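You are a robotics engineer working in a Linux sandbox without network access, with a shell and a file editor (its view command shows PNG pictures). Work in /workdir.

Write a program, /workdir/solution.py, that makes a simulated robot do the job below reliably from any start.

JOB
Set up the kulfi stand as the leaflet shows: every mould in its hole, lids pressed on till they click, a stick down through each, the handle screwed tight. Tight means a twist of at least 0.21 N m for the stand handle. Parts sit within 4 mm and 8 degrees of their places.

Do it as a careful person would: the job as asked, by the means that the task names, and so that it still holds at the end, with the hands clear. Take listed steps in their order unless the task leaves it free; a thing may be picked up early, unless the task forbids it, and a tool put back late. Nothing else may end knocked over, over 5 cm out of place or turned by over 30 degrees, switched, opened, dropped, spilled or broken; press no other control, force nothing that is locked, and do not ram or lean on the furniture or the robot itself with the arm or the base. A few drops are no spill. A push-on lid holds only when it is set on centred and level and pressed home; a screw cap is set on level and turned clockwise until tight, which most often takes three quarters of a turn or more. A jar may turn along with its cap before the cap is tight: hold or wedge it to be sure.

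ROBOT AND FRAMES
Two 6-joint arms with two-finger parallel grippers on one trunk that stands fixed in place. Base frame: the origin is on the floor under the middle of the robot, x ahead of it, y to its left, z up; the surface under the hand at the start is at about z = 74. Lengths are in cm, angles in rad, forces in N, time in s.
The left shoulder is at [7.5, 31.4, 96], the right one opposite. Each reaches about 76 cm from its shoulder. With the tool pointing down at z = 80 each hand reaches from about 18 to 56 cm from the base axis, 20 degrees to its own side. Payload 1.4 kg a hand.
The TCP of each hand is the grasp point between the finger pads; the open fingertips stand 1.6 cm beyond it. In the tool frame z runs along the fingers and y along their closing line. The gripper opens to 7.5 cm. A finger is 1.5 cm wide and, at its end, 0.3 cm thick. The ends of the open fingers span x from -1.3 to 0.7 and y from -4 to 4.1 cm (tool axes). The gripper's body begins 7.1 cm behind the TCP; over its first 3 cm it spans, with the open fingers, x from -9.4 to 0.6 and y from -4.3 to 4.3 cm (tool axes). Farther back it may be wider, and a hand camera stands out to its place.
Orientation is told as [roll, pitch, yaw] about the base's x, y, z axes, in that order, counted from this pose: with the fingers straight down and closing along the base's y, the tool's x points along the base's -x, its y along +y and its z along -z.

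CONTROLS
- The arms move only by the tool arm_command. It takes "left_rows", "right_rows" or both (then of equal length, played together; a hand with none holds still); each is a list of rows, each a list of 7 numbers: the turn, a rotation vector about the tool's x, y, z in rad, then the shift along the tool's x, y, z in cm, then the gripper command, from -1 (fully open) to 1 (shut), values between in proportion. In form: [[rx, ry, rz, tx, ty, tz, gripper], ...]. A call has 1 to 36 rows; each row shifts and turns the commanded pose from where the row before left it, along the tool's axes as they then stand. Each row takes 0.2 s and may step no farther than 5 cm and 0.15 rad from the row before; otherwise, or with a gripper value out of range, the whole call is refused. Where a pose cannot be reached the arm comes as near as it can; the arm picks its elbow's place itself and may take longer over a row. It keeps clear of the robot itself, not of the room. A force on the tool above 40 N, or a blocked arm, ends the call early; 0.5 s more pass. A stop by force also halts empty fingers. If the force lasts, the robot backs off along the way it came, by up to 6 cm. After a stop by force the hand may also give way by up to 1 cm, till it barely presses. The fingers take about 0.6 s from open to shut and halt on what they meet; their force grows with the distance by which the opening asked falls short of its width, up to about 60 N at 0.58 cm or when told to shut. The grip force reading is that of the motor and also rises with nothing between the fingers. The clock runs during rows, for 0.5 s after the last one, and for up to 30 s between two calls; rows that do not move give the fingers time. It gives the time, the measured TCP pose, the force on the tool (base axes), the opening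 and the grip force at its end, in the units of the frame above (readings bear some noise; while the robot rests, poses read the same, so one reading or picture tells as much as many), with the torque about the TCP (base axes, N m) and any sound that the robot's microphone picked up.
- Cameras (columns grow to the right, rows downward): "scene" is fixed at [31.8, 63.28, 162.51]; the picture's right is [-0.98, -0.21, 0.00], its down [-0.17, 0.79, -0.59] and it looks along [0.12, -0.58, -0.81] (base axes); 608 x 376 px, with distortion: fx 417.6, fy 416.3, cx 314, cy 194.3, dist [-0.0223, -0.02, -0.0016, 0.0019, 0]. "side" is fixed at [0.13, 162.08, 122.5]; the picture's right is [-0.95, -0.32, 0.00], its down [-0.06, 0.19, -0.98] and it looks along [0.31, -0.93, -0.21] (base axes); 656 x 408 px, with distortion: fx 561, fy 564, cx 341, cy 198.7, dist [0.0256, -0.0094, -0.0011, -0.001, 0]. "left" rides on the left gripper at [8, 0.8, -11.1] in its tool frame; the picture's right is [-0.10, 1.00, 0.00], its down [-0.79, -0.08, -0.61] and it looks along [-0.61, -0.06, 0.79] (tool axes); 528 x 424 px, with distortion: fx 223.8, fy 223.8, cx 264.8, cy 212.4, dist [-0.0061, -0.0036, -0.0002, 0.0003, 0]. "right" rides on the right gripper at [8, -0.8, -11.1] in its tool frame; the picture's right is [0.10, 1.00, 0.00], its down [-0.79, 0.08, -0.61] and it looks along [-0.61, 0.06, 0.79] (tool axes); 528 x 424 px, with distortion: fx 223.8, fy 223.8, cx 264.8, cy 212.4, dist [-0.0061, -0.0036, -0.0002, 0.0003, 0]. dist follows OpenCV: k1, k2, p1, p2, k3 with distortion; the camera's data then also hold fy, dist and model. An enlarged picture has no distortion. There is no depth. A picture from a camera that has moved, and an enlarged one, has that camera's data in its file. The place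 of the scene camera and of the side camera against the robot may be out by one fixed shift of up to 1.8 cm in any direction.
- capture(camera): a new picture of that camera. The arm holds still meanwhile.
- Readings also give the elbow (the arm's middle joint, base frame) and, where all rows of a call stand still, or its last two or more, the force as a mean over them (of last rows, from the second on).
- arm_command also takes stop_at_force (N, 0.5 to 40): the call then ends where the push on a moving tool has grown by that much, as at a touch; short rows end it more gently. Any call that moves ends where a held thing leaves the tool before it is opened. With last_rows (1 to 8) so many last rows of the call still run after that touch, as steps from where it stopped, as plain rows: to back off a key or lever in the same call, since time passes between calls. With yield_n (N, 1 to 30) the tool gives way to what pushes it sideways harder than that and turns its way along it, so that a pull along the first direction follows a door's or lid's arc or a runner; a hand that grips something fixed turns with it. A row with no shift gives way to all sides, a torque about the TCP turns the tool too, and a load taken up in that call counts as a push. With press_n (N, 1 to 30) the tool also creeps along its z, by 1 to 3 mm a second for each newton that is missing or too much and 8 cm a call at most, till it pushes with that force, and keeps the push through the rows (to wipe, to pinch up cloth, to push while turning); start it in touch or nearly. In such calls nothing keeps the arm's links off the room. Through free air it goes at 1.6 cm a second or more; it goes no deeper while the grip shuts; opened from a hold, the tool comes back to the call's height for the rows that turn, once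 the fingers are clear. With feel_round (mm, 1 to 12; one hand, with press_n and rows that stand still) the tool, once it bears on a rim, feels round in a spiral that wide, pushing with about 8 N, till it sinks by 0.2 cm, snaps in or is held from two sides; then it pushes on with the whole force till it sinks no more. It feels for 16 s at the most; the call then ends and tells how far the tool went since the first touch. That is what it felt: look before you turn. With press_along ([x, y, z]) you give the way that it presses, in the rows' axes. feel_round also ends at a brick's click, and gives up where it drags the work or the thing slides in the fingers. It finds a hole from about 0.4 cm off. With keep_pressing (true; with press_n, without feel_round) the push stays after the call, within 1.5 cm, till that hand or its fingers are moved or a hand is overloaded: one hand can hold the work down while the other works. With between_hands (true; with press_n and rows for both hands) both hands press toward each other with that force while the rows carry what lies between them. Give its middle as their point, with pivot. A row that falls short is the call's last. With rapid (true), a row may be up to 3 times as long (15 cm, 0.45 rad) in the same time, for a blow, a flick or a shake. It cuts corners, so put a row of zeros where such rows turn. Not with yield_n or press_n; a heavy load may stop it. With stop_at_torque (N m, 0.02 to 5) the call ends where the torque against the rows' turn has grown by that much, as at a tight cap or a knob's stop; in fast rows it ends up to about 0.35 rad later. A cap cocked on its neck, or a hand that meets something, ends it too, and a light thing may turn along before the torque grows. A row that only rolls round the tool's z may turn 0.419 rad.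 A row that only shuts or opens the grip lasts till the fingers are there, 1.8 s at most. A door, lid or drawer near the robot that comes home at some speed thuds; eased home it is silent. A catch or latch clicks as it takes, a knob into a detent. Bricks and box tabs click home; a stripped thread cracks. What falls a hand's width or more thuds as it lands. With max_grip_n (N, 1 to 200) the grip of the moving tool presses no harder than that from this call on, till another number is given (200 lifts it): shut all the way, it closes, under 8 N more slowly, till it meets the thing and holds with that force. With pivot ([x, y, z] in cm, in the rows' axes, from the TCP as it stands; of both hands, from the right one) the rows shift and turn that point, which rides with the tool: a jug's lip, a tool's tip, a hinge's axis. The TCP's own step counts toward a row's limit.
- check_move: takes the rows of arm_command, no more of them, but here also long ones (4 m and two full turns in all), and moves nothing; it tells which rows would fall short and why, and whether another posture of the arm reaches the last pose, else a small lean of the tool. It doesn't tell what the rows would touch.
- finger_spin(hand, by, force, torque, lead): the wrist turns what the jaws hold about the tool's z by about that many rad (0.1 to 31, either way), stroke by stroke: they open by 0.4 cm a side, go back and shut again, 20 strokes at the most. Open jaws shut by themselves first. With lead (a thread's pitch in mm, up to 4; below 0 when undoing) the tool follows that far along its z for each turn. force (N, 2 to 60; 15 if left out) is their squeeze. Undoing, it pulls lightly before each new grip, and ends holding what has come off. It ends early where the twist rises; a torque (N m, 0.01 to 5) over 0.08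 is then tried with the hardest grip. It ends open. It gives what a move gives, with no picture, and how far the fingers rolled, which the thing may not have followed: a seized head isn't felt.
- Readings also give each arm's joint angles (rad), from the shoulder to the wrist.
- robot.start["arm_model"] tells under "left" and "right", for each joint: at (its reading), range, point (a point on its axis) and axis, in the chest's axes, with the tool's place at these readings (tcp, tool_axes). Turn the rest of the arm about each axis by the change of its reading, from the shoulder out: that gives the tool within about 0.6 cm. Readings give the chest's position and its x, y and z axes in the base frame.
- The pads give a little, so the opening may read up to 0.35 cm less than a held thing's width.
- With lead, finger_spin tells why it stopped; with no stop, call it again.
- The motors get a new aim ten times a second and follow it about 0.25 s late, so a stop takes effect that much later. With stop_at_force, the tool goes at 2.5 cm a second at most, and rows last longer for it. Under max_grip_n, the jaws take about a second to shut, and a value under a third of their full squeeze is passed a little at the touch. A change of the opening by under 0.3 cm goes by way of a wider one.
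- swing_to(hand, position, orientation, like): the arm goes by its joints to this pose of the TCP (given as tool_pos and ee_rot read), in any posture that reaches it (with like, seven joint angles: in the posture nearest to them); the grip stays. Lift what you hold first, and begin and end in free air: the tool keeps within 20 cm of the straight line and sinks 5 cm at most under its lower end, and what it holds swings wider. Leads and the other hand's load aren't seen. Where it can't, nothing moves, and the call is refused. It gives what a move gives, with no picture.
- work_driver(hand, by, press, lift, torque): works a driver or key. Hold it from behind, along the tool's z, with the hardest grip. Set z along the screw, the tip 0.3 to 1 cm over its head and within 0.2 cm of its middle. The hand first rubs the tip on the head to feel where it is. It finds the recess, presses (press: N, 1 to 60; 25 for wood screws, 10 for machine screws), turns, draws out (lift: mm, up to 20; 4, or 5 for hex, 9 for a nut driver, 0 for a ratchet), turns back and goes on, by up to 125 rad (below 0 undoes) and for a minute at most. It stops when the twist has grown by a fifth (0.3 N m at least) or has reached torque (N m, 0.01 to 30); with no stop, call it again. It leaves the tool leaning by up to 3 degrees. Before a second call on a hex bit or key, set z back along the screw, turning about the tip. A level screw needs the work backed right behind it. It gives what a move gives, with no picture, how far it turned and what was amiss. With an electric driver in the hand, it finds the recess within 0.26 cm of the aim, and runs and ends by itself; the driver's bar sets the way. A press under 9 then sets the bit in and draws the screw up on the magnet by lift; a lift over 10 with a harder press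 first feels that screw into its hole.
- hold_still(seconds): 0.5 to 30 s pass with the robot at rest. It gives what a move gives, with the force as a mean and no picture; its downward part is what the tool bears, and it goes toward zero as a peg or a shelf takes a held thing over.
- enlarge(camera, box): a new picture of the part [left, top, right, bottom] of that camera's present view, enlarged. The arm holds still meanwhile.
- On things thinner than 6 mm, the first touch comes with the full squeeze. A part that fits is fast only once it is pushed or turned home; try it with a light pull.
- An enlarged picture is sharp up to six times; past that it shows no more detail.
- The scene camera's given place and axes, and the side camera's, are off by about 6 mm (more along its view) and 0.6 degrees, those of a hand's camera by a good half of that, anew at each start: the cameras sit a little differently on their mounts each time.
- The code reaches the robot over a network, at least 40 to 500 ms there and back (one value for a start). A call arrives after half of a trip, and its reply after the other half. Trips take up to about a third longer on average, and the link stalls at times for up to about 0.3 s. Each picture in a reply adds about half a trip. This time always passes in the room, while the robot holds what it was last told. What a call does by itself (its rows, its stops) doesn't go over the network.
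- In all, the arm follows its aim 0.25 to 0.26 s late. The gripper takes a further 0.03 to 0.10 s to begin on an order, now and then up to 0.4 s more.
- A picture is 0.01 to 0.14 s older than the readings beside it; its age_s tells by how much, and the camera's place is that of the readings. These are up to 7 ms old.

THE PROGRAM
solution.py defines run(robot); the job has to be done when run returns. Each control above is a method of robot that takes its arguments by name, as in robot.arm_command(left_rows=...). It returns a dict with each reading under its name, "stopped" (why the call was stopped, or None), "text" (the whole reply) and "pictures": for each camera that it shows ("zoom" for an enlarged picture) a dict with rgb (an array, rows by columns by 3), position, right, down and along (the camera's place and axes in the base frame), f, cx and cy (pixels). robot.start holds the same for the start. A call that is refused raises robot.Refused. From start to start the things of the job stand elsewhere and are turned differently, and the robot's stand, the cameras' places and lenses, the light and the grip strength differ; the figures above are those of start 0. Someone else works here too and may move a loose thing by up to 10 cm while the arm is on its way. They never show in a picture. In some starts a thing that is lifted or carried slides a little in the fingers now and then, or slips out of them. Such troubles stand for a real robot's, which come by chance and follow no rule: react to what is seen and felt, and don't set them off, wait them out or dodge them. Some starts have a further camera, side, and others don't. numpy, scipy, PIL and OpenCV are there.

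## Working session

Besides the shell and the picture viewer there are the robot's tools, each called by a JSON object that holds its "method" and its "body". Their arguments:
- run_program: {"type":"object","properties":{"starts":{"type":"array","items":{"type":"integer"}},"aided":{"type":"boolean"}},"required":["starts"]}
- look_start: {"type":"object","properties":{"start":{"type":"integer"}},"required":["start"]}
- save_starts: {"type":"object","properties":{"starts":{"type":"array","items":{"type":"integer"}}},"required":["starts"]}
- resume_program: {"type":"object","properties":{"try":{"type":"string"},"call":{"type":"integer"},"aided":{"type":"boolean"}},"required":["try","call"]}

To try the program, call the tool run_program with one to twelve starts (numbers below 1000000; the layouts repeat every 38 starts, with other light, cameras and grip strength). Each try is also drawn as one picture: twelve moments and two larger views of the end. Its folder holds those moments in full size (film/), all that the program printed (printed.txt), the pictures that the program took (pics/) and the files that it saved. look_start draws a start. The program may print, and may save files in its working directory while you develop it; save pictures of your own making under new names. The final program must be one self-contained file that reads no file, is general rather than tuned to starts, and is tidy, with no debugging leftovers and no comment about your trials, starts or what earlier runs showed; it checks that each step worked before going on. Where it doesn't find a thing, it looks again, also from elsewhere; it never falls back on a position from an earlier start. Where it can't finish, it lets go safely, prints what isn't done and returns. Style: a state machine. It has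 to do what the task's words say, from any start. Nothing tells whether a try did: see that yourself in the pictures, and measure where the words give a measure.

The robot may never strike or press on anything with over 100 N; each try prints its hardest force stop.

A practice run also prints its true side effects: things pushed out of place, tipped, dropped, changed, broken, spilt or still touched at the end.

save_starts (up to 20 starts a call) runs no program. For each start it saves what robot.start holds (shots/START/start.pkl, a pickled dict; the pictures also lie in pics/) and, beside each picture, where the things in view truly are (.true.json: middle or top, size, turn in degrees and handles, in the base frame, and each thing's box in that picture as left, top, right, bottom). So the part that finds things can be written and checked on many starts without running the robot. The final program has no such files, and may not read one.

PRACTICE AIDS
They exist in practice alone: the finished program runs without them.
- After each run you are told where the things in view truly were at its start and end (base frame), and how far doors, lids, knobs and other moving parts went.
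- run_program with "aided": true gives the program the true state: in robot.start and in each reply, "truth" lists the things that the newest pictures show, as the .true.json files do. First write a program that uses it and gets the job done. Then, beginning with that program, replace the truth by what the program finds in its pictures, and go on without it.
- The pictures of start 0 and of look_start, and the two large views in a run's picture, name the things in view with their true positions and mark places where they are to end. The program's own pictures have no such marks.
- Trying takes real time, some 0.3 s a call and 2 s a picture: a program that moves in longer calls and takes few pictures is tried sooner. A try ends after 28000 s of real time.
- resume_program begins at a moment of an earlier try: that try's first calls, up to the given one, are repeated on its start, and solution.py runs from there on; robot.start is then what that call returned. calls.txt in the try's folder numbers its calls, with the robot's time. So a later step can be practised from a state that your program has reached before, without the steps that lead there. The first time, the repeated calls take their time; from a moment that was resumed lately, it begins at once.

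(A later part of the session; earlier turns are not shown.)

View /tmp/end33.png

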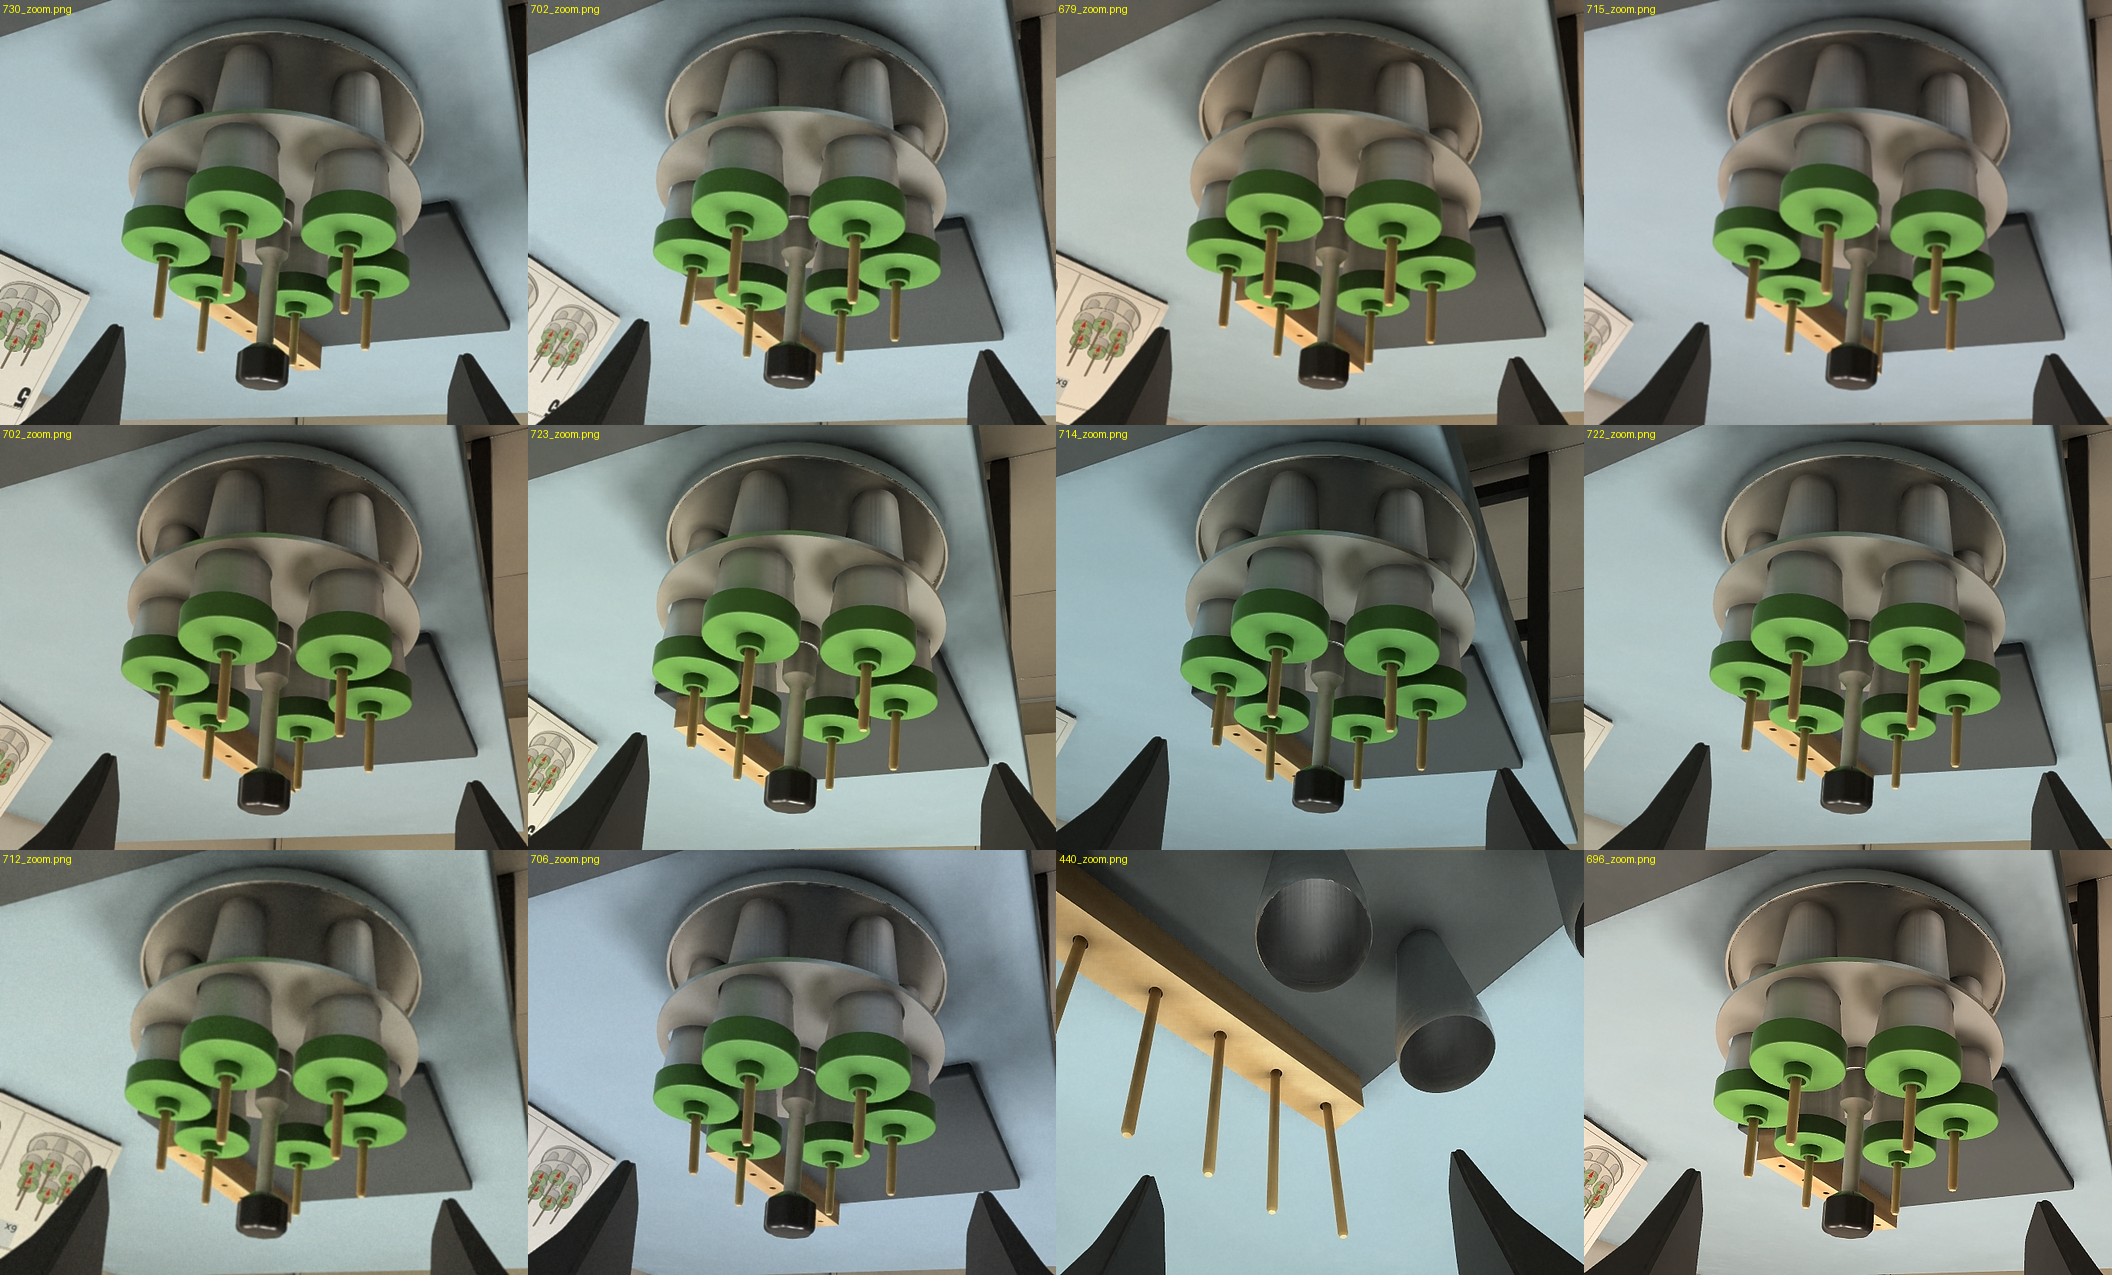

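View /workdir/runs/033_start115/film.png

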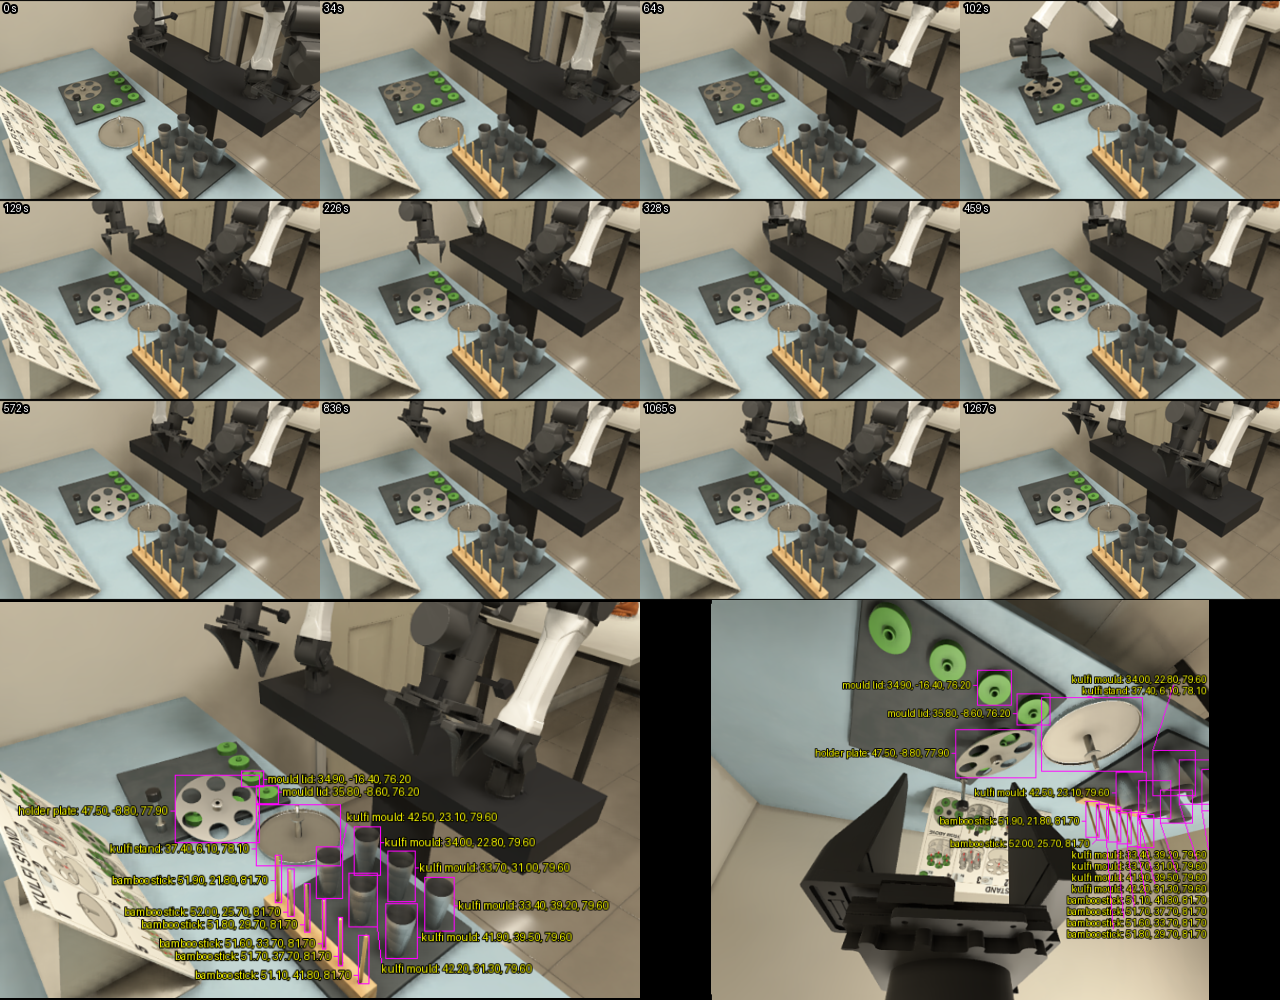

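```bash
cd /workdir; wc -l src/*.py; cat src/a_basics.py src/b_shapes.py
```

```text
  112 src/a_basics.py
  239 src/b_shapes.py
  136 src/c_view.py
  238 src/d_hand.py
  235 src/e_world.py
  191 src/f_eyes.py
  280 src/g_moves.py
  516 src/h_job.py
 1947 total
"""Sets up the kulfi stand: plate, moulds, lids, sticks, handle.

The outlines of the parts are fitted to the hand cameras' pictures. The same fit
finds how far each arm truly is from its readings. A state machine goes through
the leaflet's steps and checks each before the next. Lengths in cm, angles in rad.
"""
from collections import namedtuple
from itertools import chain, islice, product

import cv2
import numpy as np
from scipy.spatial import ConvexHull
from scipy.spatial.distance import cdist
from scipy.spatial.transform import Rotation

UP = np.array([0.0, 0.0, 1.0])
TOOL_DOWN = np.diag([-1.0, 1.0, -1.0])
TABLE, NEAR_EDGE = 74.0, 28.0


class Trouble(Exception):
    """A step did not work out."""


class StandMoved(Trouble):
    """The stand does not show where it was."""


class Slip(Trouble):
    """A load has left the fingers."""


# ---------------------------------------------------------------- geometry

def unit(v):
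    return v / np.maximum(np.linalg.norm(v, axis=-1, keepdims=True), 1e-9)


def length(v):
    return float(np.linalg.norm(v))


def flat(v):
    return np.asarray(v, float) * [1, 1, 0]


def at_height(point, z):
    return np.array([point[0], point[1], z])


def heading(angle):
    return np.stack([np.cos(angle), np.sin(angle), 0 * angle], -1)


def bearing(v):
    return float(np.arctan2(v[1], v[0]))


def turn_by(vector):
    return cv2.Rodrigues(np.asarray(vector, float))[0]


def turn_of(matrix):
    return Rotation.from_matrix(matrix).as_rotvec()


def turn_onto(a, b):
    """The shortest turn that takes direction a to direction b."""
    axis = np.cross(a, b)
    return turn_by(unit(axis) * np.arctan2(length(axis), np.dot(a, b)))


def grid(*axes):
    return np.stack(np.meshgrid(*axes, indexing="ij"), -1).reshape(-1, len(axes))


class Pose:
    def __init__(self, p=(0, 0, 0), R=None):
        self.p = np.array(p, float)
        self.R = np.eye(3) if R is None else np.array(R, float)

    def __matmul__(self, other):
        return Pose(self.p + self.R @ other.p, self.R @ other.R)

    def inverse(self):
        return Pose(-self.R.T @ self.p, self.R.T)

    def carry(self, points):
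        return np.asarray(points, float) @ self.R.T + self.p

    def local(self, points):
        return (np.asarray(points, float) - self.p) @ self.R

    def moved(self, shift, turn=(0, 0, 0)):
        return Pose(self.p + shift, turn_by(turn) @ self.R)

    def turned(self, turn, pivot):
        R = turn_by(turn)
        return Pose(pivot + R @ (self.p - pivot), R @ self.R)

    def gap_to(self, other):
        return np.r_[other.p - self.p, turn_of(other.R @ self.R.T)]

    @property
    def axis(self):
        return self.R[:, 2]

    @property
    def tilt(self):
        return float(np.arccos(np.clip(self.R[2, 2], -1, 1)))


# ---------------------------------------------------------------- the parts' shapes

# How an edge looks, in the channels grey, green and warm: inside minus outside.
DARK, GREEN, WARM, ANY = np.array([[-1, 0, 0], [0, 1, 0], [0, 0, 1], [0, 0, 0]], np.float32)

TRAY_HEIGHT = 1.2
RIM_RADIUS, COLLAR_TOP, STUD_TOP, DISH_FLOOR = 8.6, 5.3, 8.2, 0.3
PLATE_TOP, HUB_RADIUS, HUB_TOP, HOLE_CIRCLE, HOLE_RADIUS = 0.16, 1.2, 1.6, 6.0, 1.98
MOULD_FOOT, MOULD_RADIUS, MOULD_FLOOR, MOULD_TOP = 1.35, 2.2, 0.2, 8.8
LID_RADIUS, LID_SEAT, LID_DECK, TUBE_RADIUS, LID_TOP = 2.5, 1.0, 1.2, 0.7, 2.0
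STICK_RADIUS, STICK_TOP = 0.275, 13.0
THREAD_START, KNOB_RADIUS, KNOB_FOOT, HANDLE_TOP = 0.57, 1.5, 7.8, 9.6
TRAY_SIZES = {"wide tray": 15.5, "narrow tray": 13.06}
RACK, RACK_AT = (1.52, 12.1, 2.95), (9.55, 0, TRAY_HEIGHT)
HOLES = HOLE_CIRCLE * heading(np.arange(6) * np.pi / 3)
OPEN = 7.5


def spread(span, step, least=3):
    count = int(np.clip(span / step, least, 160))
    return (np.arange(count) + 0.5) / count


class Edge:
    """trace(eye, step) gives points on the edge, its direction and its outward side."""

    def __init__(self, look, weight):
        self.look, self.weight = look, weight


class Ring(Edge):
    def __init__(self, z, radius, look, weight=1.0, half=None, centre=(0, 0, 0)):
        super().__init__(look, weight)
        self.centre, self.radius, self.half = at_height(centre, z), radius, half

    def trace(self, eye, step):
        out = heading(2 * np.pi * spread(2 * np.pi * self.radius, step, 12))
        points = self.centre + self.radius * out
        facing = np.sum(out * (eye - points), 1) * (eye[2] - self.centre[2])
        keep = {None: facing == facing, "far": facing < 0, "near": facing > 0}[self.half]
        return points[keep], np.cross(UP, out[keep]), out[keep]


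class Flanks(Edge):
    def __init__(self, z0, z1, r0, r1, look, weight=1.0):
        super().__init__(look, weight)
        self.z0, self.z1, self.r0, self.slope = z0, z1, r0, (r1 - r0) / (z1 - z0)

    def trace(self, eye, step):
        cosine = (self.r0 + self.slope * (eye[2] - self.z0)) / max(length(eye[:2]), 1e-6)
        if abs(cosine) > 0.95:
            return (np.zeros((0, 3)),) * 3
        span = self.z1 - self.z0
        rise = span * spread(span * length(eye[:2]) / length(eye), step, 2)
        out = heading(bearing(eye) + np.repeat([-1, 1], len(rise)) * np.arccos(cosine))
        rise = np.tile(rise, 2)[:, None]
        return out * (self.r0 + self.slope * rise) + UP * (self.z0 + rise), unit(out * self.slope + UP), out


class Line(Edge):
    def __init__(self, a, b, out, look, weight=1.0, half=None):
        super().__init__(look, weight)
        self.a, self.b, self.out, self.half = np.array(a, float), np.array(b, float), np.array(out, float), half

    def trace(self, eye, step):
        if self.half and (self.out @ (eye - self.a) > 0) != (self.half == "near"):
            return (np.zeros((0, 3)),) * 3
        points = self.a + spread(length(self.b - self.a), step)[:, None] * (self.b - self.a)
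        return points, np.tile(unit(self.b - self.a), (len(points), 1)), np.tile(self.out, (len(points), 1))


def box_edges(hx, hy, height, look, weight, near_weight, centre=(0, 0, 0)):
    edges = []
    for out, reach, width in (((1, 0, 0), hx, hy), ((-1, 0, 0), hx, hy), ((0, 1, 0), hy, hx), ((0, -1, 0), hy, hx)):
        middle, along = np.multiply(out, reach) + centre, np.cross(UP, out) * (width - 0.4)
        edges.append(Line(middle - along + UP * height, middle + along + UP * height, out, look, weight, "far"))
        edges.append(Line(middle - along, middle + along, out, look, near_weight, "near"))
    return edges


def drum(z0, z1, r0, r1=None):
    rim = heading(np.arange(16) * np.pi / 8)
    return np.r_[rim * r0 + UP * z0, rim * (r1 or r0) + UP * z1]


def block(xs, ys, zs):
    return grid(xs, ys, zs).astype(float)


class Shape:
    """Edges to look for, and convex solids that hide what lies behind them."""

    def __init__(self, edges=(), solids=()):
        self.edges, self.solids = list(edges), list(solids)
        self.faces = [np.unique(ConvexHull(s).equations.round(5), axis=0) for s in self.solids]
        corners = np.concatenate(self.solids) if self.solids else np.zeros((1, 3))
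        self.middle, self.top = (corners.min(0) + corners.max(0)) / 2, corners[:, 2].max()
        self.reach = float(np.linalg.norm(corners - self.middle, axis=1).max())


def finger_shape(side):
    """One finger, from the middle of its tip's inner edge, in tool axes."""
    tip = [(0.55, 0, 0), (-0.5, 0, 0), (0.6, 0.25, 0), (-0.5, 0.25, 0)]
    knee = [(0.9, 0, -3.0), (-3.2, 0.1, -3.0), (0.9, 0.68, -3.0), (-3.2, 0.68, -3.0)]
    root = [(1.15, 0.3, -8.2), (-9.4, 0.3, -8.2), (1.15, 2.7, -8.2), (-9.4, 2.7, -8.2)]
    return Shape(solids=[np.array(a + b) * [1, side, 1] for a, b in ((tip, knee), (knee, root))])


def open_jaws_shape():
    outer = [(0.79, 0.154, -0.113), (0.883, 0.63, -3.076), (1.041, 1.888, -6.387)]
    inner = [(0.492, 0.008, 0.0), (-0.492, 0.006, 0.0), (-1.747, 0.002, -1.44), (-4.028, 0.15, -4.031)]
    edges = []
    for side in (-1, 1):
        for corners, out in ((outer, side), (inner, -side)):
            corners = (np.array(corners) + [0, OPEN / 2, 0]) * [1, side, 1]
            edges += [Line(a, b, (0, out, 0), DARK) for a, b in zip(corners, corners[1:])]
        edges.append(Line((0.58, side * (OPEN / 2 + 0.02), 0), (0.58, side * (OPEN / 2 + 0.1), 0), UP, DARK, 4.0))
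    return Shape(edges)


def mould_radius(z):
    return MOULD_FOOT + (MOULD_RADIUS - MOULD_FOOT) * z / MOULD_TOP


def tray_edges(kind):
    return box_edges(TRAY_SIZES[kind], TRAY_SIZES[kind], 1.0, DARK, 0.6, 0.2)


SHAPES = {
    "stand": Shape(
        [Ring(0.9, 8.5, ANY, 0.15, "far"), Ring(0.9, 8.5, ANY, 0.15, "near"),
         Flanks(0.7, 4.6, 0.7, 0.7, ANY), Ring(COLLAR_TOP, 1.5, ANY, 0.5),
         Flanks(COLLAR_TOP + 0.2, STUD_TOP - 0.2, 0.4, 0.4, ANY), Ring(STUD_TOP, 0.36, ANY, 0.5, "far")],
        [drum(0, 4.8, 0.7), drum(4.8, COLLAR_TOP, 1.5), drum(COLLAR_TOP, STUD_TOP, 0.4)]),
    "plate": Shape(
        [Ring(PLATE_TOP, RIM_RADIUS, ANY, 1.0, "far"), Ring(PLATE_TOP / 2, RIM_RADIUS, ANY, 0.5, "near"),
         Ring(HUB_TOP, 0.44, DARK), Flanks(0.3, HUB_TOP - 0.1, HUB_RADIUS, HUB_RADIUS, ANY, 0.5)]
        + [Ring(PLATE_TOP, HOLE_RADIUS, ANY, 1.0, "near", hole) for hole in HOLES]
        + [Ring(PLATE_TOP / 2, HOLE_RADIUS, ANY, 0.5, "far", hole) for hole in HOLES],
        [drum(0, PLATE_TOP, RIM_RADIUS), drum(PLATE_TOP, HUB_TOP, HUB_RADIUS)]),
    "mould": Shape(
        [Ring(MOULD_TOP, MOULD_RADIUS - 0.02, ANY),
         Flanks(0.3, 8.5, mould_radius(0.3), mould_radius(8.5), ANY), Ring(0.05, MOULD_FOOT, ANY, 0.3, "near")],
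        [drum(0, MOULD_TOP, MOULD_FOOT, MOULD_RADIUS)]),
    "lid": Shape(
        [Ring(LID_DECK - 0.03, LID_RADIUS, GREEN, 1.0, "far"), Ring(0, LID_RADIUS, GREEN, 1.0, "near"),
         Flanks(0.1, LID_DECK - 0.1, LID_RADIUS, LID_RADIUS, GREEN), Ring(LID_TOP, 0.45, DARK, 0.5)],
        [drum(0, LID_DECK, LID_RADIUS), drum(LID_DECK, LID_TOP, TUBE_RADIUS)]),
    "stick": Shape(
        [Flanks(0.15, STICK_TOP - 0.15, STICK_RADIUS, STICK_RADIUS, WARM),
         Ring(STICK_TOP, STICK_RADIUS - 0.03, WARM, 1.0, "far"), Ring(0, STICK_RADIUS - 0.03, WARM, 1.0, "near")],
        [drum(0, STICK_TOP, STICK_RADIUS)]),
    "handle": Shape(
        [Flanks(0.1, 1.6, 1.0, 1.0, ANY), Ring(0, 1.0, ANY, 0.5, "near"), Flanks(2.6, KNOB_FOOT, 0.48, 0.48, ANY),
         Flanks(KNOB_FOOT + 0.3, HANDLE_TOP - 0.3, 1.45, 1.45, DARK, 0.7),
         Ring(HANDLE_TOP, 1.4, DARK, 0.7, "far"), Ring(KNOB_FOOT, 1.4, DARK, 0.5, "near")],
        [drum(0, 1.9, 1.0), drum(1.9, KNOB_FOOT, 0.48), drum(KNOB_FOOT, HANDLE_TOP, KNOB_RADIUS)]),
    "wide tray": Shape(tray_edges("wide tray")),
    "narrow tray": Shape(
        tray_edges("narrow tray")[2:] + box_edges(*RACK, WARM, 0.5, 0.2, RACK_AT),
        [block((-RACK[0], RACK[0]), np.linspace(-RACK[1], RACK[1], 9), (0, RACK[2])) + RACK_AT]),
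    "finger-": finger_shape(-1),
    "finger+": finger_shape(1),
    "palm": Shape(solids=[block((-9.4, 1.2), (-4.6, 4.6), (-22, -7.9))]),
    "open jaws": open_jaws_shape(),
}


Traits = namedtuple("Traits", "count radius spins")
TRAITS = {
    "wide tray": Traits(1, 0.0, np.radians([-12, -6, 0, 6, 12])),
    "narrow tray": Traits(1, 0.0, np.radians([-12, -6, 0, 6, 12])),
    "stand": Traits(1, RIM_RADIUS, [0.0]),
    "plate": Traits(1, RIM_RADIUS, np.radians(np.arange(0, 60, 10))),
    "mould": Traits(6, MOULD_RADIUS, [0.0]),
    "lid": Traits(6, LID_RADIUS, [0.0]),
    "stick": Traits(6, STICK_RADIUS, [0.0]),
    "handle": Traits(1, KNOB_RADIUS, [0.0]),
}


SLOPES = {"mould": 0.096, "stick": 0.0, "handle": 0.055}  # of the long parts' axes, when they lie on their sides


def lying(kind, share, slope):
    """A long part on the floor, with its axis at this slope and that share of its length over the origin."""
    R, shape = turn_by([0, np.pi / 2 - slope, 0]), SHAPES[kind]
    return Pose([-share * shape.top * R[0, 2], 0, -(np.concatenate(shape.solids) @ R[2]).min()], R)


class Body:
    """A thing whose pose is known; the origin is the middle of its foot."""

    def __init__(self, kind, pose):
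        self.kind, self.shape, self.pose = kind, SHAPES[kind], pose
        self.holder = None
        self.in_hand = None
        self.mouth = None
        self.slot = None
        self.support = 0.0
        self.shown = 0

    @property
    def p(self):
        return self.pose.p

    @property
    def middle(self):
        return self.pose.carry(self.shape.middle)

    @property
    def fallen(self):
        return self.pose.tilt > 0.17

    @property
    def held_at(self):
        """How far above its foot the fingertips are."""
        return self.in_hand.inverse().p[2]

    def point(self, z):
        return self.pose.carry(UP * z)

    def box(self, margin=0.0):
        """Points that enclose it."""
        reach = TRAITS[self.kind].radius + margin
        return self.pose.carry(drum(-margin, self.shape.top + margin, reach))

    def clearance(self, points):
        """How near these points come to it."""
        local = self.pose.local(points)
        return min([(local @ faces[:, :3].T + faces[:, 3]).max(1).min() for faces in self.shape.faces], default=np.inf)

    def upright_at(self, place):
        return Pose(place, turn_onto(self.pose.axis, UP) @ self.pose.R)

    def nudge(self, change):
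        self.pose = self.pose.moved(change[:3], change[3:])
```

```bash
cd /workdir; cat src/c_view.py src/e_world.py
```

```text
# ---------------------------------------------------------------- pictures

Marks = namedtuple("Marks", "points uv normal look weight owner")


class View:
    """A picture with its camera."""

    def __init__(self, picture, eye):
        self.eye = eye
        self.rgb = np.ascontiguousarray(picture["rgb"])
        self.size = np.array(self.rgb.shape[1::-1])
        axes = np.array([picture["right"], picture["down"], picture["along"]]).T
        self.pose = Pose(picture["position"], Rotation.from_matrix(axes).as_matrix())
        self.f = np.array([picture["f"], picture.get("fy", picture["f"])])
        self.c = np.array([picture["cx"], picture["cy"]])
        self.dist = np.array(picture.get("dist", np.zeros(5)), float)
        r, g, b = cv2.GaussianBlur(self.rgb.astype(np.float32), (0, 0), 0.6).transpose(2, 0, 1)
        self.channels = np.dstack([0.3 * r + 0.59 * g + 0.11 * b, 1.5 * g - 0.75 * (r + b), r - b])
        self.heeded, self.slopes, self.hands = np.ones(self.rgb.shape, np.float32), {}, None

    def mute(self, marks):
        """Leaves the edges at these marks out of all later ratings."""
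        for (u, v), scale in zip(marks.uv.round().astype(int).tolist(), self.per_cm(marks.points)):
            cv2.circle(self.heeded, (u, v), int(1.5 + 0.12 * scale), (0, 0, 0), -1)
        self.slopes = {}

    def pixels(self, points):
        X = self.pose.local(points)
        z = np.maximum(X[..., 2], 0.5)
        x, y = X[..., 0] / z, X[..., 1] / z
        k1, k2, p1, p2, k3 = self.dist
        r2 = np.minimum(x * x + y * y, 3.0)
        g = 1 + r2 * (k1 + r2 * (k2 + r2 * k3))
        return np.stack([x * g + 2 * p1 * x * y + p2 * (r2 + 2 * x * x),
                         y * g + 2 * p2 * x * y + p1 * (r2 + 2 * y * y)], -1) * self.f + self.c

    def inside(self, uv):
        return np.all((uv > 3) & (uv < self.size - 4), -1)

    def per_cm(self, points):
        return self.f[0] / np.maximum(self.pose.local(points)[..., 2], 5.0)

    @staticmethod
    def sample(image, uv):
        spots = uv.reshape(-1, 2).astype(np.float32)
        padded = np.r_[spots, np.zeros((256 - len(spots) % 256, 2), np.float32)].reshape(-1, 256, 2)
        values = cv2.remap(image, padded, None, cv2.INTER_LINEAR, borderMode=cv2.BORDER_REPLICATE)
        return values.reshape(-1, 3)[:len(spots)].reshape(*uv.shape[:-1], 3)

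    def hidden(self, points, owner, blockers):
        """Which points lie behind a solid of one of the blockers."""
        hidden = np.zeros(len(points), bool)
        sight = unit(points - self.pose.p)
        for body in blockers:
            middle = body.middle - self.pose.p
            near = np.flatnonzero(middle @ middle - (sight @ middle) ** 2 < (body.shape.reach + 0.3) ** 2)
            if not len(near):
                continue
            start = body.pose.local(points[near])
            way = body.pose.local(self.pose.p) - start
            own = np.array([owner[i] is body for i in near])
            margin = np.where(own, -0.04, 0.08)[:, None]
            skip = np.where(own, 0.0, 0.2 / np.linalg.norm(way, axis=1))
            for faces in body.shape.faces:
                closing = way @ faces[:, :3].T + 1e-9
                t = (margin - start @ faces[:, :3].T - faces[:, 3]) / closing
                enter = np.maximum(np.where(closing < 0, t, -np.inf).max(1), skip)
                hidden[near] |= enter < np.minimum(np.where(closing > 0, t, np.inf).min(1), 1.0)
        return hidden

    def marks(self, bodies, blockers, spacing=4.0, crop=True):
        """Points on the bodies' edges that this picture should show."""
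        rows = []
        for body in bodies:
            eye = body.pose.local(self.pose.p)
            step = spacing / self.per_cm(body.middle)
            for edge in body.shape.edges:
                points, along, out = edge.trace(eye, step)
                count = len(points)
                rows.append((body.pose.carry(points), along @ body.pose.R.T, out @ body.pose.R.T,
                             np.tile(edge.look, (count, 1)), np.full(count, edge.weight), np.full(count, body)))
        points, along, out, look, weight, owner = (np.concatenate(column) for column in zip(*rows))
        uv = self.pixels(points)
        keep = np.flatnonzero((self.inside(uv) | (not crop)) & (self.pose.local(points)[:, 2] > 3))
        keep = keep[~self.hidden(points[keep], owner[keep], blockers)]
        points, uv = points[keep], uv[keep]
        normal = unit(self.pixels(points + 0.01 * along[keep]) - uv)[:, ::-1] * [-1, 1]
        normal *= np.where(np.sum(normal * (self.pixels(points + 0.01 * out[keep]) - uv), 1) < 0, -1, 1)[:, None]
        return Marks(points, uv, normal, look[keep], weight[keep], owner[keep])

    @staticmethod
    def contrast(slope, look):
        """The part of a slope in three channels that counts for an edge of this look."""
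        either = np.sqrt(slope ** 2 @ np.float32([1.0, 0.3, 0.3]))
        return np.where(look.any(-1), np.sum(slope * look, -1), either)

    def offsets(self, marks, reach):
        """How far the nearest fitting edge lies from each mark, in pixels, and how clear it is."""
        span = np.ceil(reach.max()) + 1.5
        steps = np.arange(-span, span + 0.1, 0.5)
        spots = marks.uv[:, None] + steps[:, None] * marks.normal[:, None]
        along = 1.3 * marks.normal[:, None, ::-1] * [-1, 1]
        profile = sum(self.sample(self.channels, spots + k * along) for k in (-1, 0, 1)) / 3
        slope = self.contrast((profile[:, :-4] - profile[:, 4:]) / 2, marks.look[:, None])
        before, here, after, steps = slope[:, :-2], slope[:, 1:-1], slope[:, 2:], steps[3:-3]
        peak = (here >= before) & (here > after) & (here > 1) & (np.abs(steps) <= reach[:, None])
        merit = np.where(peak, np.sqrt(np.abs(here)) * np.exp(-(steps / reach[:, None]) ** 2), 0)
        best = np.arange(len(merit)), merit.argmax(1)
        a, b, c = before[best], here[best], after[best]
        offset = steps[best[1]] + 0.25 * (a - c) / np.minimum(a - 2 * b + c, -1e-3)
        found = merit[best] > 0
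        return np.where(found, offset, 0), np.where(found, np.clip((b - 1) / 4, 0, 1), 0)

    def agreement(self, marks, uv, blur):
        """From -1 to 1: how well the picture at uv has the marks' edges."""
        if blur not in self.slopes:
            sharp = [cv2.Sobel(self.channels, cv2.CV_32F, *d) * self.heeded for d in ((1, 0), (0, 1))]
            self.slopes[blur] = [cv2.GaussianBlur(slope, (0, 0), blur) * (-blur / 8) for slope in sharp]
        du, dv = (self.sample(slope, uv) for slope in self.slopes[blur])
        nu, nv = marks.normal[:, :1].astype(np.float32), marks.normal[:, 1:].astype(np.float32)
        across = self.contrast(du * nu + dv * nv, marks.look)
        along = self.contrast(dv * nu - du * nv, marks.look) ** 2
        keyed = marks.look.any(-1)
        return (across * np.abs(across) - np.where(keyed, 0, along)) / (across ** 2 + along + np.where(keyed, 20, 4))

    def rate(self, bodies, shifts, blockers, blur):
        """How well the picture would bear these bodies out after each of the shifts."""
        marks = self.marks(bodies, bodies, spacing=3 * blur, crop=False)
        if len(marks.uv) < 4:
            return np.zeros(len(shifts))
        rates = np.stack([self.pixels(marks.points + e) - self.pixels(marks.points - e) for e in np.eye(3) / 2])
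        uv = marks.uv + np.tensordot(shifts, rates, 1)
        weight = marks.weight * self.inside(uv) * ~self.hidden(marks.points, marks.owner, blockers)
        weight = weight * self.sample(self.heeded, uv)[..., 0]
        return np.sum(weight * self.agreement(marks, uv, blur), 1) / np.maximum(weight.sum(1), 0.6 * marks.weight.sum())
# ---------------------------------------------------------------- what stands where

CLEAR, SEEN, FAIR, FAINT, GONE = 0.56, 0.5, 0.42, 0.33, 0.25  # how well the pictures must bear a thing out
Guess = namedtuple("Guess", "shift rise lean slide", defaults=[0.0] * 4)


class World:
    """The things' poses and the arms' errors, with their joint uncertainty."""

    def __init__(self, hands):
        self.hands, self.bodies = hands, []
        self.cov = np.zeros((0, 0))
        for hand in hands:
            self.enrol(hand, Hand.DOUBT)

    def enrol(self, member, doubt):
        size = len(self.cov)
        member.slot = np.arange(size, size + len(doubt))
        self.cov = np.pad(self.cov, (0, len(doubt)))
        self.forget(member.slot, doubt)

    def forget(self, slot, doubt):
        self.cov[slot, :] = self.cov[:, slot] = 0
        self.cov[slot, slot] = np.square(doubt)

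    def add(self, body, doubt):
        self.bodies.append(body)
        self.enrol(body, doubt)
        return body

    def drop(self, body):
        self.bodies = [other for other in self.bodies if other is not body]

    def snapshot(self):
        return (self.cov.copy(), [hand.errors.copy() for hand in self.hands],
                [(body, body.pose, body.in_hand) for body in self.bodies])

    def restore(self, snapshot):
        cov, errors, bodies = snapshot
        self.cov, self.bodies = cov.copy(), [body for body, _, _ in bodies]
        for body, pose, in_hand in bodies:
            body.pose, body.in_hand = pose, in_hand
        for hand, error in zip(self.hands, errors):
            hand.errors = error.copy()
            hand.read(hand.reading)

    def loosen(self, bodies, shift=0.0, spin=0.0, lean=0.0, rise=0.0, pivot=None):
        """Allows that these bodies have moved, all as one."""
        pivot = bodies[0].p if pivot is None else pivot
        effect = np.zeros((len(self.cov), 6))
        for body in bodies:
            effect[body.slot] = np.eye(6)
            effect[body.slot[:3], 3:] = np.cross(np.eye(3), body.p - pivot).T
        effect *= [shift, shift, rise, lean, lean, spin]
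        self.cov += effect @ effect.T

    def of_kind(self, kind):
        return [body for body in self.bodies if body.kind == kind]

    def one(self, kind):
        return self.of_kind(kind)[0]

    def hand_bodies(self):
        return [body for hand in self.hands for body in hand.bodies()]

    def blockers(self, view):
        return [body for body in self.bodies if body.shape.solids] + (view.hands or self.hand_bodies())

    def floor_at(self, points):
        """The height of the table, a tray or the mounted plate under these points."""
        level = np.full(np.shape(points)[:-1], TABLE)
        for body in self.bodies:
            across = body.pose.local(points)[..., :2]
            if body.kind in TRAY_SIZES:
                level[np.abs(across).max(-1) < TRAY_SIZES[body.kind]] = TABLE + TRAY_HEIGHT
            elif body.kind == "plate" and body.mouth:
                level[np.linalg.norm(across, axis=-1) < RIM_RADIUS] = body.p[2] + PLATE_TOP
        return level

    def clearance(self, points, ignore):
        """How near these points come to the things."""
        return min([body.clearance(points) for body in self.bodies
                    if body not in ignore and length(flat(body.p - points[0])) < 32], default=np.inf)

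    def aim(self, views):
        for view in views:
            view.pose = view.eye.camera()[0] if view.eye else view.pose

    def keep(self, view):
        """Unties a fitted picture from its arm, which may then move on, and explains away the known edges in it."""
        view.hands, view.eye = self.hand_bodies(), None
        view.mute(view.marks(self.bodies, self.blockers(view), spacing=1.5))
        return view

    def pictures(self, hands, points=None):
        """New pictures; what has moved since the last ones is a little less sure."""
        for hand in self.hands:
            remainder = hand.slot[20:]
            if hand.travelled > 6:
                hand.errors[20:] = 0
                self.forget(remainder, Hand.DOUBT[20:])
                self.cov[hand.slot, hand.slot] += (0.01 * Hand.DOUBT) ** 2
            elif hand.travelled:
                self.cov[remainder, remainder] += (0.5 * Hand.DOUBT[20:]) ** 2
            hand.travelled = 0.0
            hand.read(hand.reading)
        for body in self.bodies:
            self.cov[body.slot[:2], body.slot[:2]] += 0.004 ** 2
        return [hand.picture(points) for hand in hands]

    def correct(self, step):
        for body in self.bodies:
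            body.nudge(step[body.slot])
            if body.holder:
                body.in_hand = body.holder.frame().inverse() @ body.pose
        for hand in self.hands:
            hand.errors = hand.errors + step[hand.slot]
            hand.read(hand.reading)

    def pin(self, view, body, place):
        """Takes in that the body shows on the line of sight to this place."""
        camera, effect = view.eye.camera()
        ray = place - camera.p
        across = np.eye(3)[:2] - np.outer(ray[:2] / ray[2], UP)
        H = np.zeros((2, len(self.cov)))
        H[:, body.slot[:3]] = across
        H[:, view.eye.slot] = -across @ (effect[:3] + np.cross(effect[3:].T, ray).T)
        gain = self.cov @ H.T @ np.linalg.inv(H @ self.cov @ H.T + np.eye(2) * (0.008 * length(ray)) ** 2)
        self.cov = self.cov - gain @ H @ self.cov
        self.correct(gain @ across @ (place - body.p))

    def fit(self, views, bodies=None, rounds=(3.0, 2.0, 1.2, 0.6, 0.3, 0.0), blockers=None):
        """Brings the things and the arms' errors in line with the edges in these pictures."""
        bodies = self.bodies if bodies is None else bodies
        known, change = np.linalg.inv(self.cov), np.zeros(len(self.cov))
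        for sigmas in rounds:
            cameras = {hand: hand.camera() for hand in self.hands}
            self.aim(views)
            seen, pull = np.zeros_like(known), np.zeros(len(known))
            for view in views:
                marks = view.marks(bodies, self.blockers(view) if blockers is None else blockers)
                if not len(marks.uv):
                    continue
                J = self.sensitivity(view, marks, cameras)
                grain = 0.5 + 0.015 * view.per_cm(marks.points)
                reach = np.clip(sigmas * np.sqrt(np.sum(J @ self.cov * J, 1)), 3 * grain, 24)
                offset, clarity = view.offsets(marks, reach)
                weight = marks.weight * clarity / (1 + (3 * offset / reach) ** 2) / (reach / 1.5) ** 2
                seen += J.T @ (J * weight[:, None])
                pull += J.T @ (weight * offset)
            step = np.linalg.solve(known + seen, pull - known @ change)
            change += step
            self.correct(step)
        self.cov = np.linalg.inv(known + seen)
        self.cov = (self.cov + self.cov.T) / 2
        self.judge(views, bodies)

    def follow(self, views, body, pivot, guesses):
        """Fits the pictures under each guess of how this body has strayed, and keeps the best."""
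        before, results = self.snapshot(), []
        for guess in guesses:
            self.restore(before)
            body.pose = body.pose.moved(-guess.slide * body.pose.axis)
            self.loosen([body], shift=guess.shift, rise=guess.rise, lean=guess.lean, pivot=pivot)
            self.fit(views)
            log('      guess', tuple(guess), round(body.support, 3), body.p)
            handicap = 0.0 if not results else 0.04 if body.support > SEEN else 0.15
            results.append((body.support - handicap, self.snapshot()))
            if body.support > 0.75:
                break
        self.restore(max(results, key=lambda result: result[0])[1])
        self.judge(views, self.bodies)

    def sensitivity(self, view, marks, cameras):
        """How each mark moves across its edge with each unknown."""
        slope = np.stack([np.sum((view.pixels(marks.points + 0.01 * e) - marks.uv) * marks.normal, 1) * 100
                          for e in np.eye(3)], 1)

        def rigid(rows, pivot):
            return np.c_[slope[rows], np.cross(marks.points[rows] - pivot, slope[rows])]

        J = np.zeros((len(slope), len(self.cov)))
        if view.eye:
            camera, effect = cameras[view.eye]
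            J[:, view.eye.slot] = -rigid(slice(None), camera.p) @ effect
        for body in set(marks.owner):
            rows = np.flatnonzero(marks.owner == body)
            J[np.ix_(rows, body.slot)] = rigid(rows, body.p)
            if body.holder:
                camera, effect = cameras[body.holder]
                J[np.ix_(rows, body.holder.slot)] += rigid(rows, camera.p) @ effect
        return J

    def judge(self, views, bodies):
        """Notes for each body how much of it should show, and how well the pictures bear it out."""
        self.aim(views)
        total = {body: np.zeros(2) for body in bodies}
        for view in views:
            marks = view.marks(bodies, self.blockers(view))
            if len(marks.uv):
                any_ground = np.array([[bool(b.holder or b.mouth and b.kind == "stick")] for b in marks.owner])
                plain = marks._replace(look=marks.look * ~any_ground)
                agreement = np.maximum(view.agreement(marks, marks.uv, 1.0), view.agreement(plain, marks.uv, 1.0))
                for body in set(marks.owner):
                    rows = marks.owner == body
                    total[body] += [marks.weight[rows] @ agreement[rows], marks.weight[rows].sum()]
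        for body, (agreed, weight) in total.items():
            body.support, body.shown = agreed / max(weight, 1e-6), weight

    def candidates(self, view, figure, centre, radius, spins=(0.0,), z=None, allowed=None, coarse=1.0, ignore=()):
        """Poses within radius of centre at which a figure, a list of (kind, pose), may stand; the best first."""
        self.aim([view])
        blockers = [body for body in self.blockers(view)
                    if body not in ignore and (body.holder or body.mouth or body.kind != figure[0][0])]
        steps, tile = np.arange(-5, 6) * 0.3 * coarse, 3.0 * coarse
        offsets = np.arange(-np.ceil(radius / tile), np.ceil(radius / tile) + 1) * tile
        raised, found = figure[0][1].carry(SHAPES[figure[0][0]].middle), []
        for middle in flat(centre) + grid(offsets, offsets, [0.0]):
            middle[2] = self.floor_at(middle) if z is None else z
            places = middle + grid(steps, steps, [0.0])
            places = places[np.linalg.norm(flat(places - centre), axis=1) <= radius]
            places = places[allowed(places)] if allowed else places
            if not len(places) or not view.inside(view.pixels(middle + raised)):
                continue
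            for spin in spins:
                pose = Pose(middle, turn_by(UP * spin))
                bodies = [Body(kind, pose @ place) for kind, place in figure]
                scores = view.rate(bodies, places - middle, blockers, 1.5 * coarse)
                found.append((float(scores.max()), Pose(places[scores.argmax()], pose.R)))
        found.sort(key=lambda item: -item[0])
        apart = []
        for score, pose in found:
            if all(length(flat(pose.p - other.p)) > 2.0 or pose.R[0] @ other.R[0] < 0 for _, other in apart):
                apart.append((score, pose))
        return apart
```

```bash
cd /workdir; cat src/f_eyes.py
```

```text
# ---------------------------------------------------------------- finding things

# The middles of the table's three areas that are searched, and the hands' lookouts: place, lean and turn in degrees.
RIGHT_AREA, LEFT_AREA, MIDDLE_AREA = np.array([[47.0, -21.0, TABLE], [44.0, 31.0, TABLE], [50.0, 6.0, TABLE]])
LOOKOUTS = {
    "right": [((30, -23, 98), 24, 0), ((38, -14, 95), 20, -20), ((36, -30, 92), 30, 35), ((40, -8, 93), 22, 10)],
    "left": [((28, 31, 100), 24, 0), ((36, 20, 98), 25, 25), ((36, 38, 98), 32, -30), ((38, 16, 94), 22, -10)],
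}


def doubt_of(kind, shift):
    lean = 0.025 if kind == "stick" else 0.002
    return [shift, shift, 0.03, lean, lean, 0.08]


def occupied(world, kind, place, but=None):
    return any(body is not but and not body.holder and body.kind not in TRAY_SIZES
               and length(flat(body.p - place)) < max(TRAITS[kind].radius + TRAITS[body.kind].radius - 0.8, 2.0)
               for body in world.bodies)


def black_knob(view, height=HANDLE_TOP - 0.8):
    """A test of places: does a black knob show at this height above them?"""
    limit = 0.3 * np.percentile(view.channels[..., 0], 85)
    spots = UP * (height + np.linspace(-0.8, 0.8, 5))[:, None, None]
    return lambda places: np.median(view.sample(view.channels, view.pixels(places + spots))[..., 0], 0) < limit


def discover(world, view, kind, centre, radius, **options):
    """Adds the things of a kind that this picture shows and that are not known yet."""
    traits = TRAITS[kind]
    if len(world.of_kind(kind)) == traits.count:
        return
    found = world.candidates(view, [(kind, Pose())], centre, radius, traits.spins, **options)
    camera = view.pose
    for score, pose in found[:14]:
        if score < 0.35 or len(world.of_kind(kind)) == traits.count:
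            break
        place = view.eye.camera()[0].carry(camera.local(pose.p))
        if traits.radius and occupied(world, kind, place):
            continue
        before = world.snapshot()
        body = world.add(Body(kind, pose), doubt_of(kind, 20.0))
        world.pin(view, body, place)
        world.fit([view], [body])
        log('   try', kind, round(score,2), pose.p, '->', body.p, round(body.support,2), round(body.shown))
        if body.support < SEEN:
            world.restore(before)


def best_first(bodies):
    return sorted(bodies, key=lambda body: -body.support)


def is_new(body, others):
    return all(length(body.middle - other.middle) > 3.5 for other in others)


def hunches(world, views, kind, centre, radius):
    """The poses that single pictures suggest for a part, each at the distance that suits the others; the best first."""
    rests, found = [(Pose(), TRAITS[kind].spins, 1.0)], []
    for slope in (SLOPES[kind], 0.6, 1.1, -0.75, -np.pi / 2) if kind in SLOPES else ():
        count = np.ceil((52 if kind == "stick" else 30) * np.cos(slope))
        rests.append((lying(kind, 0.9, slope), 2 * np.pi * np.arange(count) / count, 1.4))
    for view, (rest, spins, coarse) in product(views, rests):
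        allowed = black_knob(view, rest.carry(UP * 0.9 * HANDLE_TOP)[2]) if kind == "handle" else None
        for _, pose in world.candidates(view, [(kind, rest)], centre, radius, spins, centre[2], allowed, coarse)[:4]:
            body = Body(kind, pose @ rest)
            ray = body.middle - view.pose.p
            shifts = np.arange(-1.4, 3.0, 0.2)[:, None] * ray / ray[2]
            scores = sum(other.rate([body], shifts, world.blockers(other), 2.0) for other in views)
            body.pose, body.support = body.pose.moved(shifts[scores.argmax()]), scores.max()
            found.append(body)
    log('   hunches', centre, ' '.join('%.2f' % b.support for b in best_first(found)[:12]))
    return [body.pose for body in best_first(found)[:12]]


def sighting(world, views, kind, pose):
    """A part, fitted to the kept pictures from this pose."""
    before = world.snapshot()
    body = world.add(Body(kind, pose), [0.3] * 3 + [0.01] * 3)
    world.loosen([body], spin=0.1, lean=0.12, pivot=body.middle)
    world.fit(views, [body], rounds=(3.0, 3.0, 2.0, 2.0, 1.2, 0.6, 0.3, 0.0))
    scores = sorted(view.rate([body], np.zeros((1, 3)), world.blockers(view), 1.3)[0] for view in views)
    log('   again', kind, pose.carry(body.shape.middle), '->', body.middle, body.pose.axis, np.array(scores))
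    world.restore(before)
    body.support = np.mean(scores[-3:])
    return body


def sightings(world, views, kind, poses):
    """The distinct parts that fits from these poses give. A gleam can mislead a fit, so each is redone from beside."""
    found = []
    for body in best_first(sighting(world, views, kind, pose) for pose in poses):
        if body.support > FAINT and is_new(body, found):
            beside = [sighting(world, views, kind, body.pose.moved(shift)) for shift in HOLES / 8]
            found.append(best_first([body] + beside)[0])
    return best_first(found)


def recognise(world, view, body, radius):
    """Ties an arm's picture to a known thing that shows within radius of where it should."""
    for score, pose in world.candidates(view, [(body.kind, Pose())], body.p, radius, z=body.p[2])[:1]:
        log('   recognise', body.kind, round(score,2), pose.p, body.p)
        if score > 0.4:
            world.pin(view, body, pose.p)


def mean_support(bodies):
    return sum(body.support * body.shown for body in bodies) / max(sum(body.shown for body in bodies), 1e-6)


def regain(world, views, group, radius):
    """Finds a group of things again that has been shifted or turned as a whole."""
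    origin = Pose(group[0].p)
    figure = [(body.kind, origin.inverse() @ body.pose) for body in group]
    spins = np.radians(np.arange(-30, 30, 6)) if len(group) > 1 else [0.0]
    for _, pose in world.candidates(views[0], figure, origin.p, radius, spins, z=origin.p[2], ignore=group)[:3]:
        before = world.snapshot()
        for body, (_, place) in zip(group, figure):
            body.pose = pose @ place
        world.loosen(group, shift=0.3, spin=0.05)
        world.fit(views)
        log('   regain', round(_, 2), pose.p, turn_of(pose.R), mean_support(group))
        if mean_support(group) > SEEN:
            return True
        world.restore(before)
    return False


def take_stock(world, view):
    """Drops the things that this picture disproves, and adds those that it shows."""
    if world.bodies:
        world.fit([view])
    for body in [b for b in world.bodies if b.kind not in TRAY_SIZES]:
        if body.shown > 12 and body.support < SEEN:
            world.follow([view], body, body.p, [Guess(), Guess(shift=0.8)])
            log('   weak', body.kind, body.p, body.support, body.shown)
            if body.support < FAINT:
                world.drop(body)
    if view.eye.side == "right":
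        discover(world, view, "lid", RIGHT_AREA, 26, z=TABLE + TRAY_HEIGHT)
        discover(world, view, "plate", RIGHT_AREA, 20, z=TABLE + TRAY_HEIGHT)
        discover(world, view, "wide tray", RIGHT_AREA, 10, z=TABLE, coarse=2.5)
    else:
        discover(world, view, "narrow tray", LEFT_AREA, 10, z=TABLE, coarse=2.5)
        for tray in world.of_kind("narrow tray"):
            discover(world, view, "mould", tray.p, 15,
                     allowed=lambda places: tray.pose.local(places)[:, 0] < RACK_AT[0] - RACK[0] - MOULD_FOOT)
            discover(world, view, "stick", tray.pose.carry(RACK_AT), RACK[1] - 0.5,
                     allowed=lambda places: np.abs(tray.pose.local(places)[:, 0] - RACK_AT[0]) < 0.3)
    discover(world, view, "stand", MIDDLE_AREA, 15, z=TABLE)
    discover(world, view, "handle", RIGHT_AREA, 24, allowed=black_knob(view))


def measure_jaws(world, view):
    """Finds where the fingertips truly are against the hand's camera."""
    hand = view.eye
    first = hand.robot.start["pictures"][hand.side]
    view = View({**first, "rgb": np.maximum(view.rgb, first["rgb"])}, hand)
    before = world.snapshot()
    jaws = world.add(Body("open jaws", hand.frame()), [0.3] * 3 + [0.006] * 3)
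    jaws.holder, jaws.in_hand = hand, Pose()
    world.fit([view], [jaws], rounds=(3.0, 2.0, 1.2, 0.8, 0.5, 0.3, 0.0, 0.0), blockers=[])
    hand.tips = hand.tips @ jaws.in_hand
    log('jaws', hand.side, jaws.in_hand.p, np.degrees(turn_of(jaws.in_hand.R)), jaws.support)
    world.restore(before)


def go_near(world, hand, point, pitch, turn):
    """Goes to a lookout, or a little nearer or farther if the arm has no room for it."""
    frames = [hand.stance(np.add(point, [out, 0, 0]), np.radians(pitch), np.radians(turn)) for out in (0, 2, -2, 4, -4)]
    hand.opening = OPEN
    travel(world, hand, next(filter(hand.reaches, frames), frames[0]))


def survey(world, hand, first_time):
    for number, (point, pitch, turn) in enumerate(LOOKOUTS[hand.side]):
        go_near(world, hand, point, pitch, turn)
        view, = world.pictures([hand])
        if first_time and number == 0:
            measure_jaws(world, view)
            for stand in world.of_kind("stand"):
                recognise(world, view, stand, 9.0)
                for lid in sorted(world.of_kind("lid"), key=lambda lid: length(lid.p - stand.p)):
                    recognise(world, view, lid, 2.5)
        take_stock(world, view)
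        log(hand.side, number, ' '.join('%s:%.2f' % (b.kind[:3], b.support) for b in world.bodies if b.shown > 5))
    go_near(world, hand, *LOOKOUTS[hand.side][0])
```

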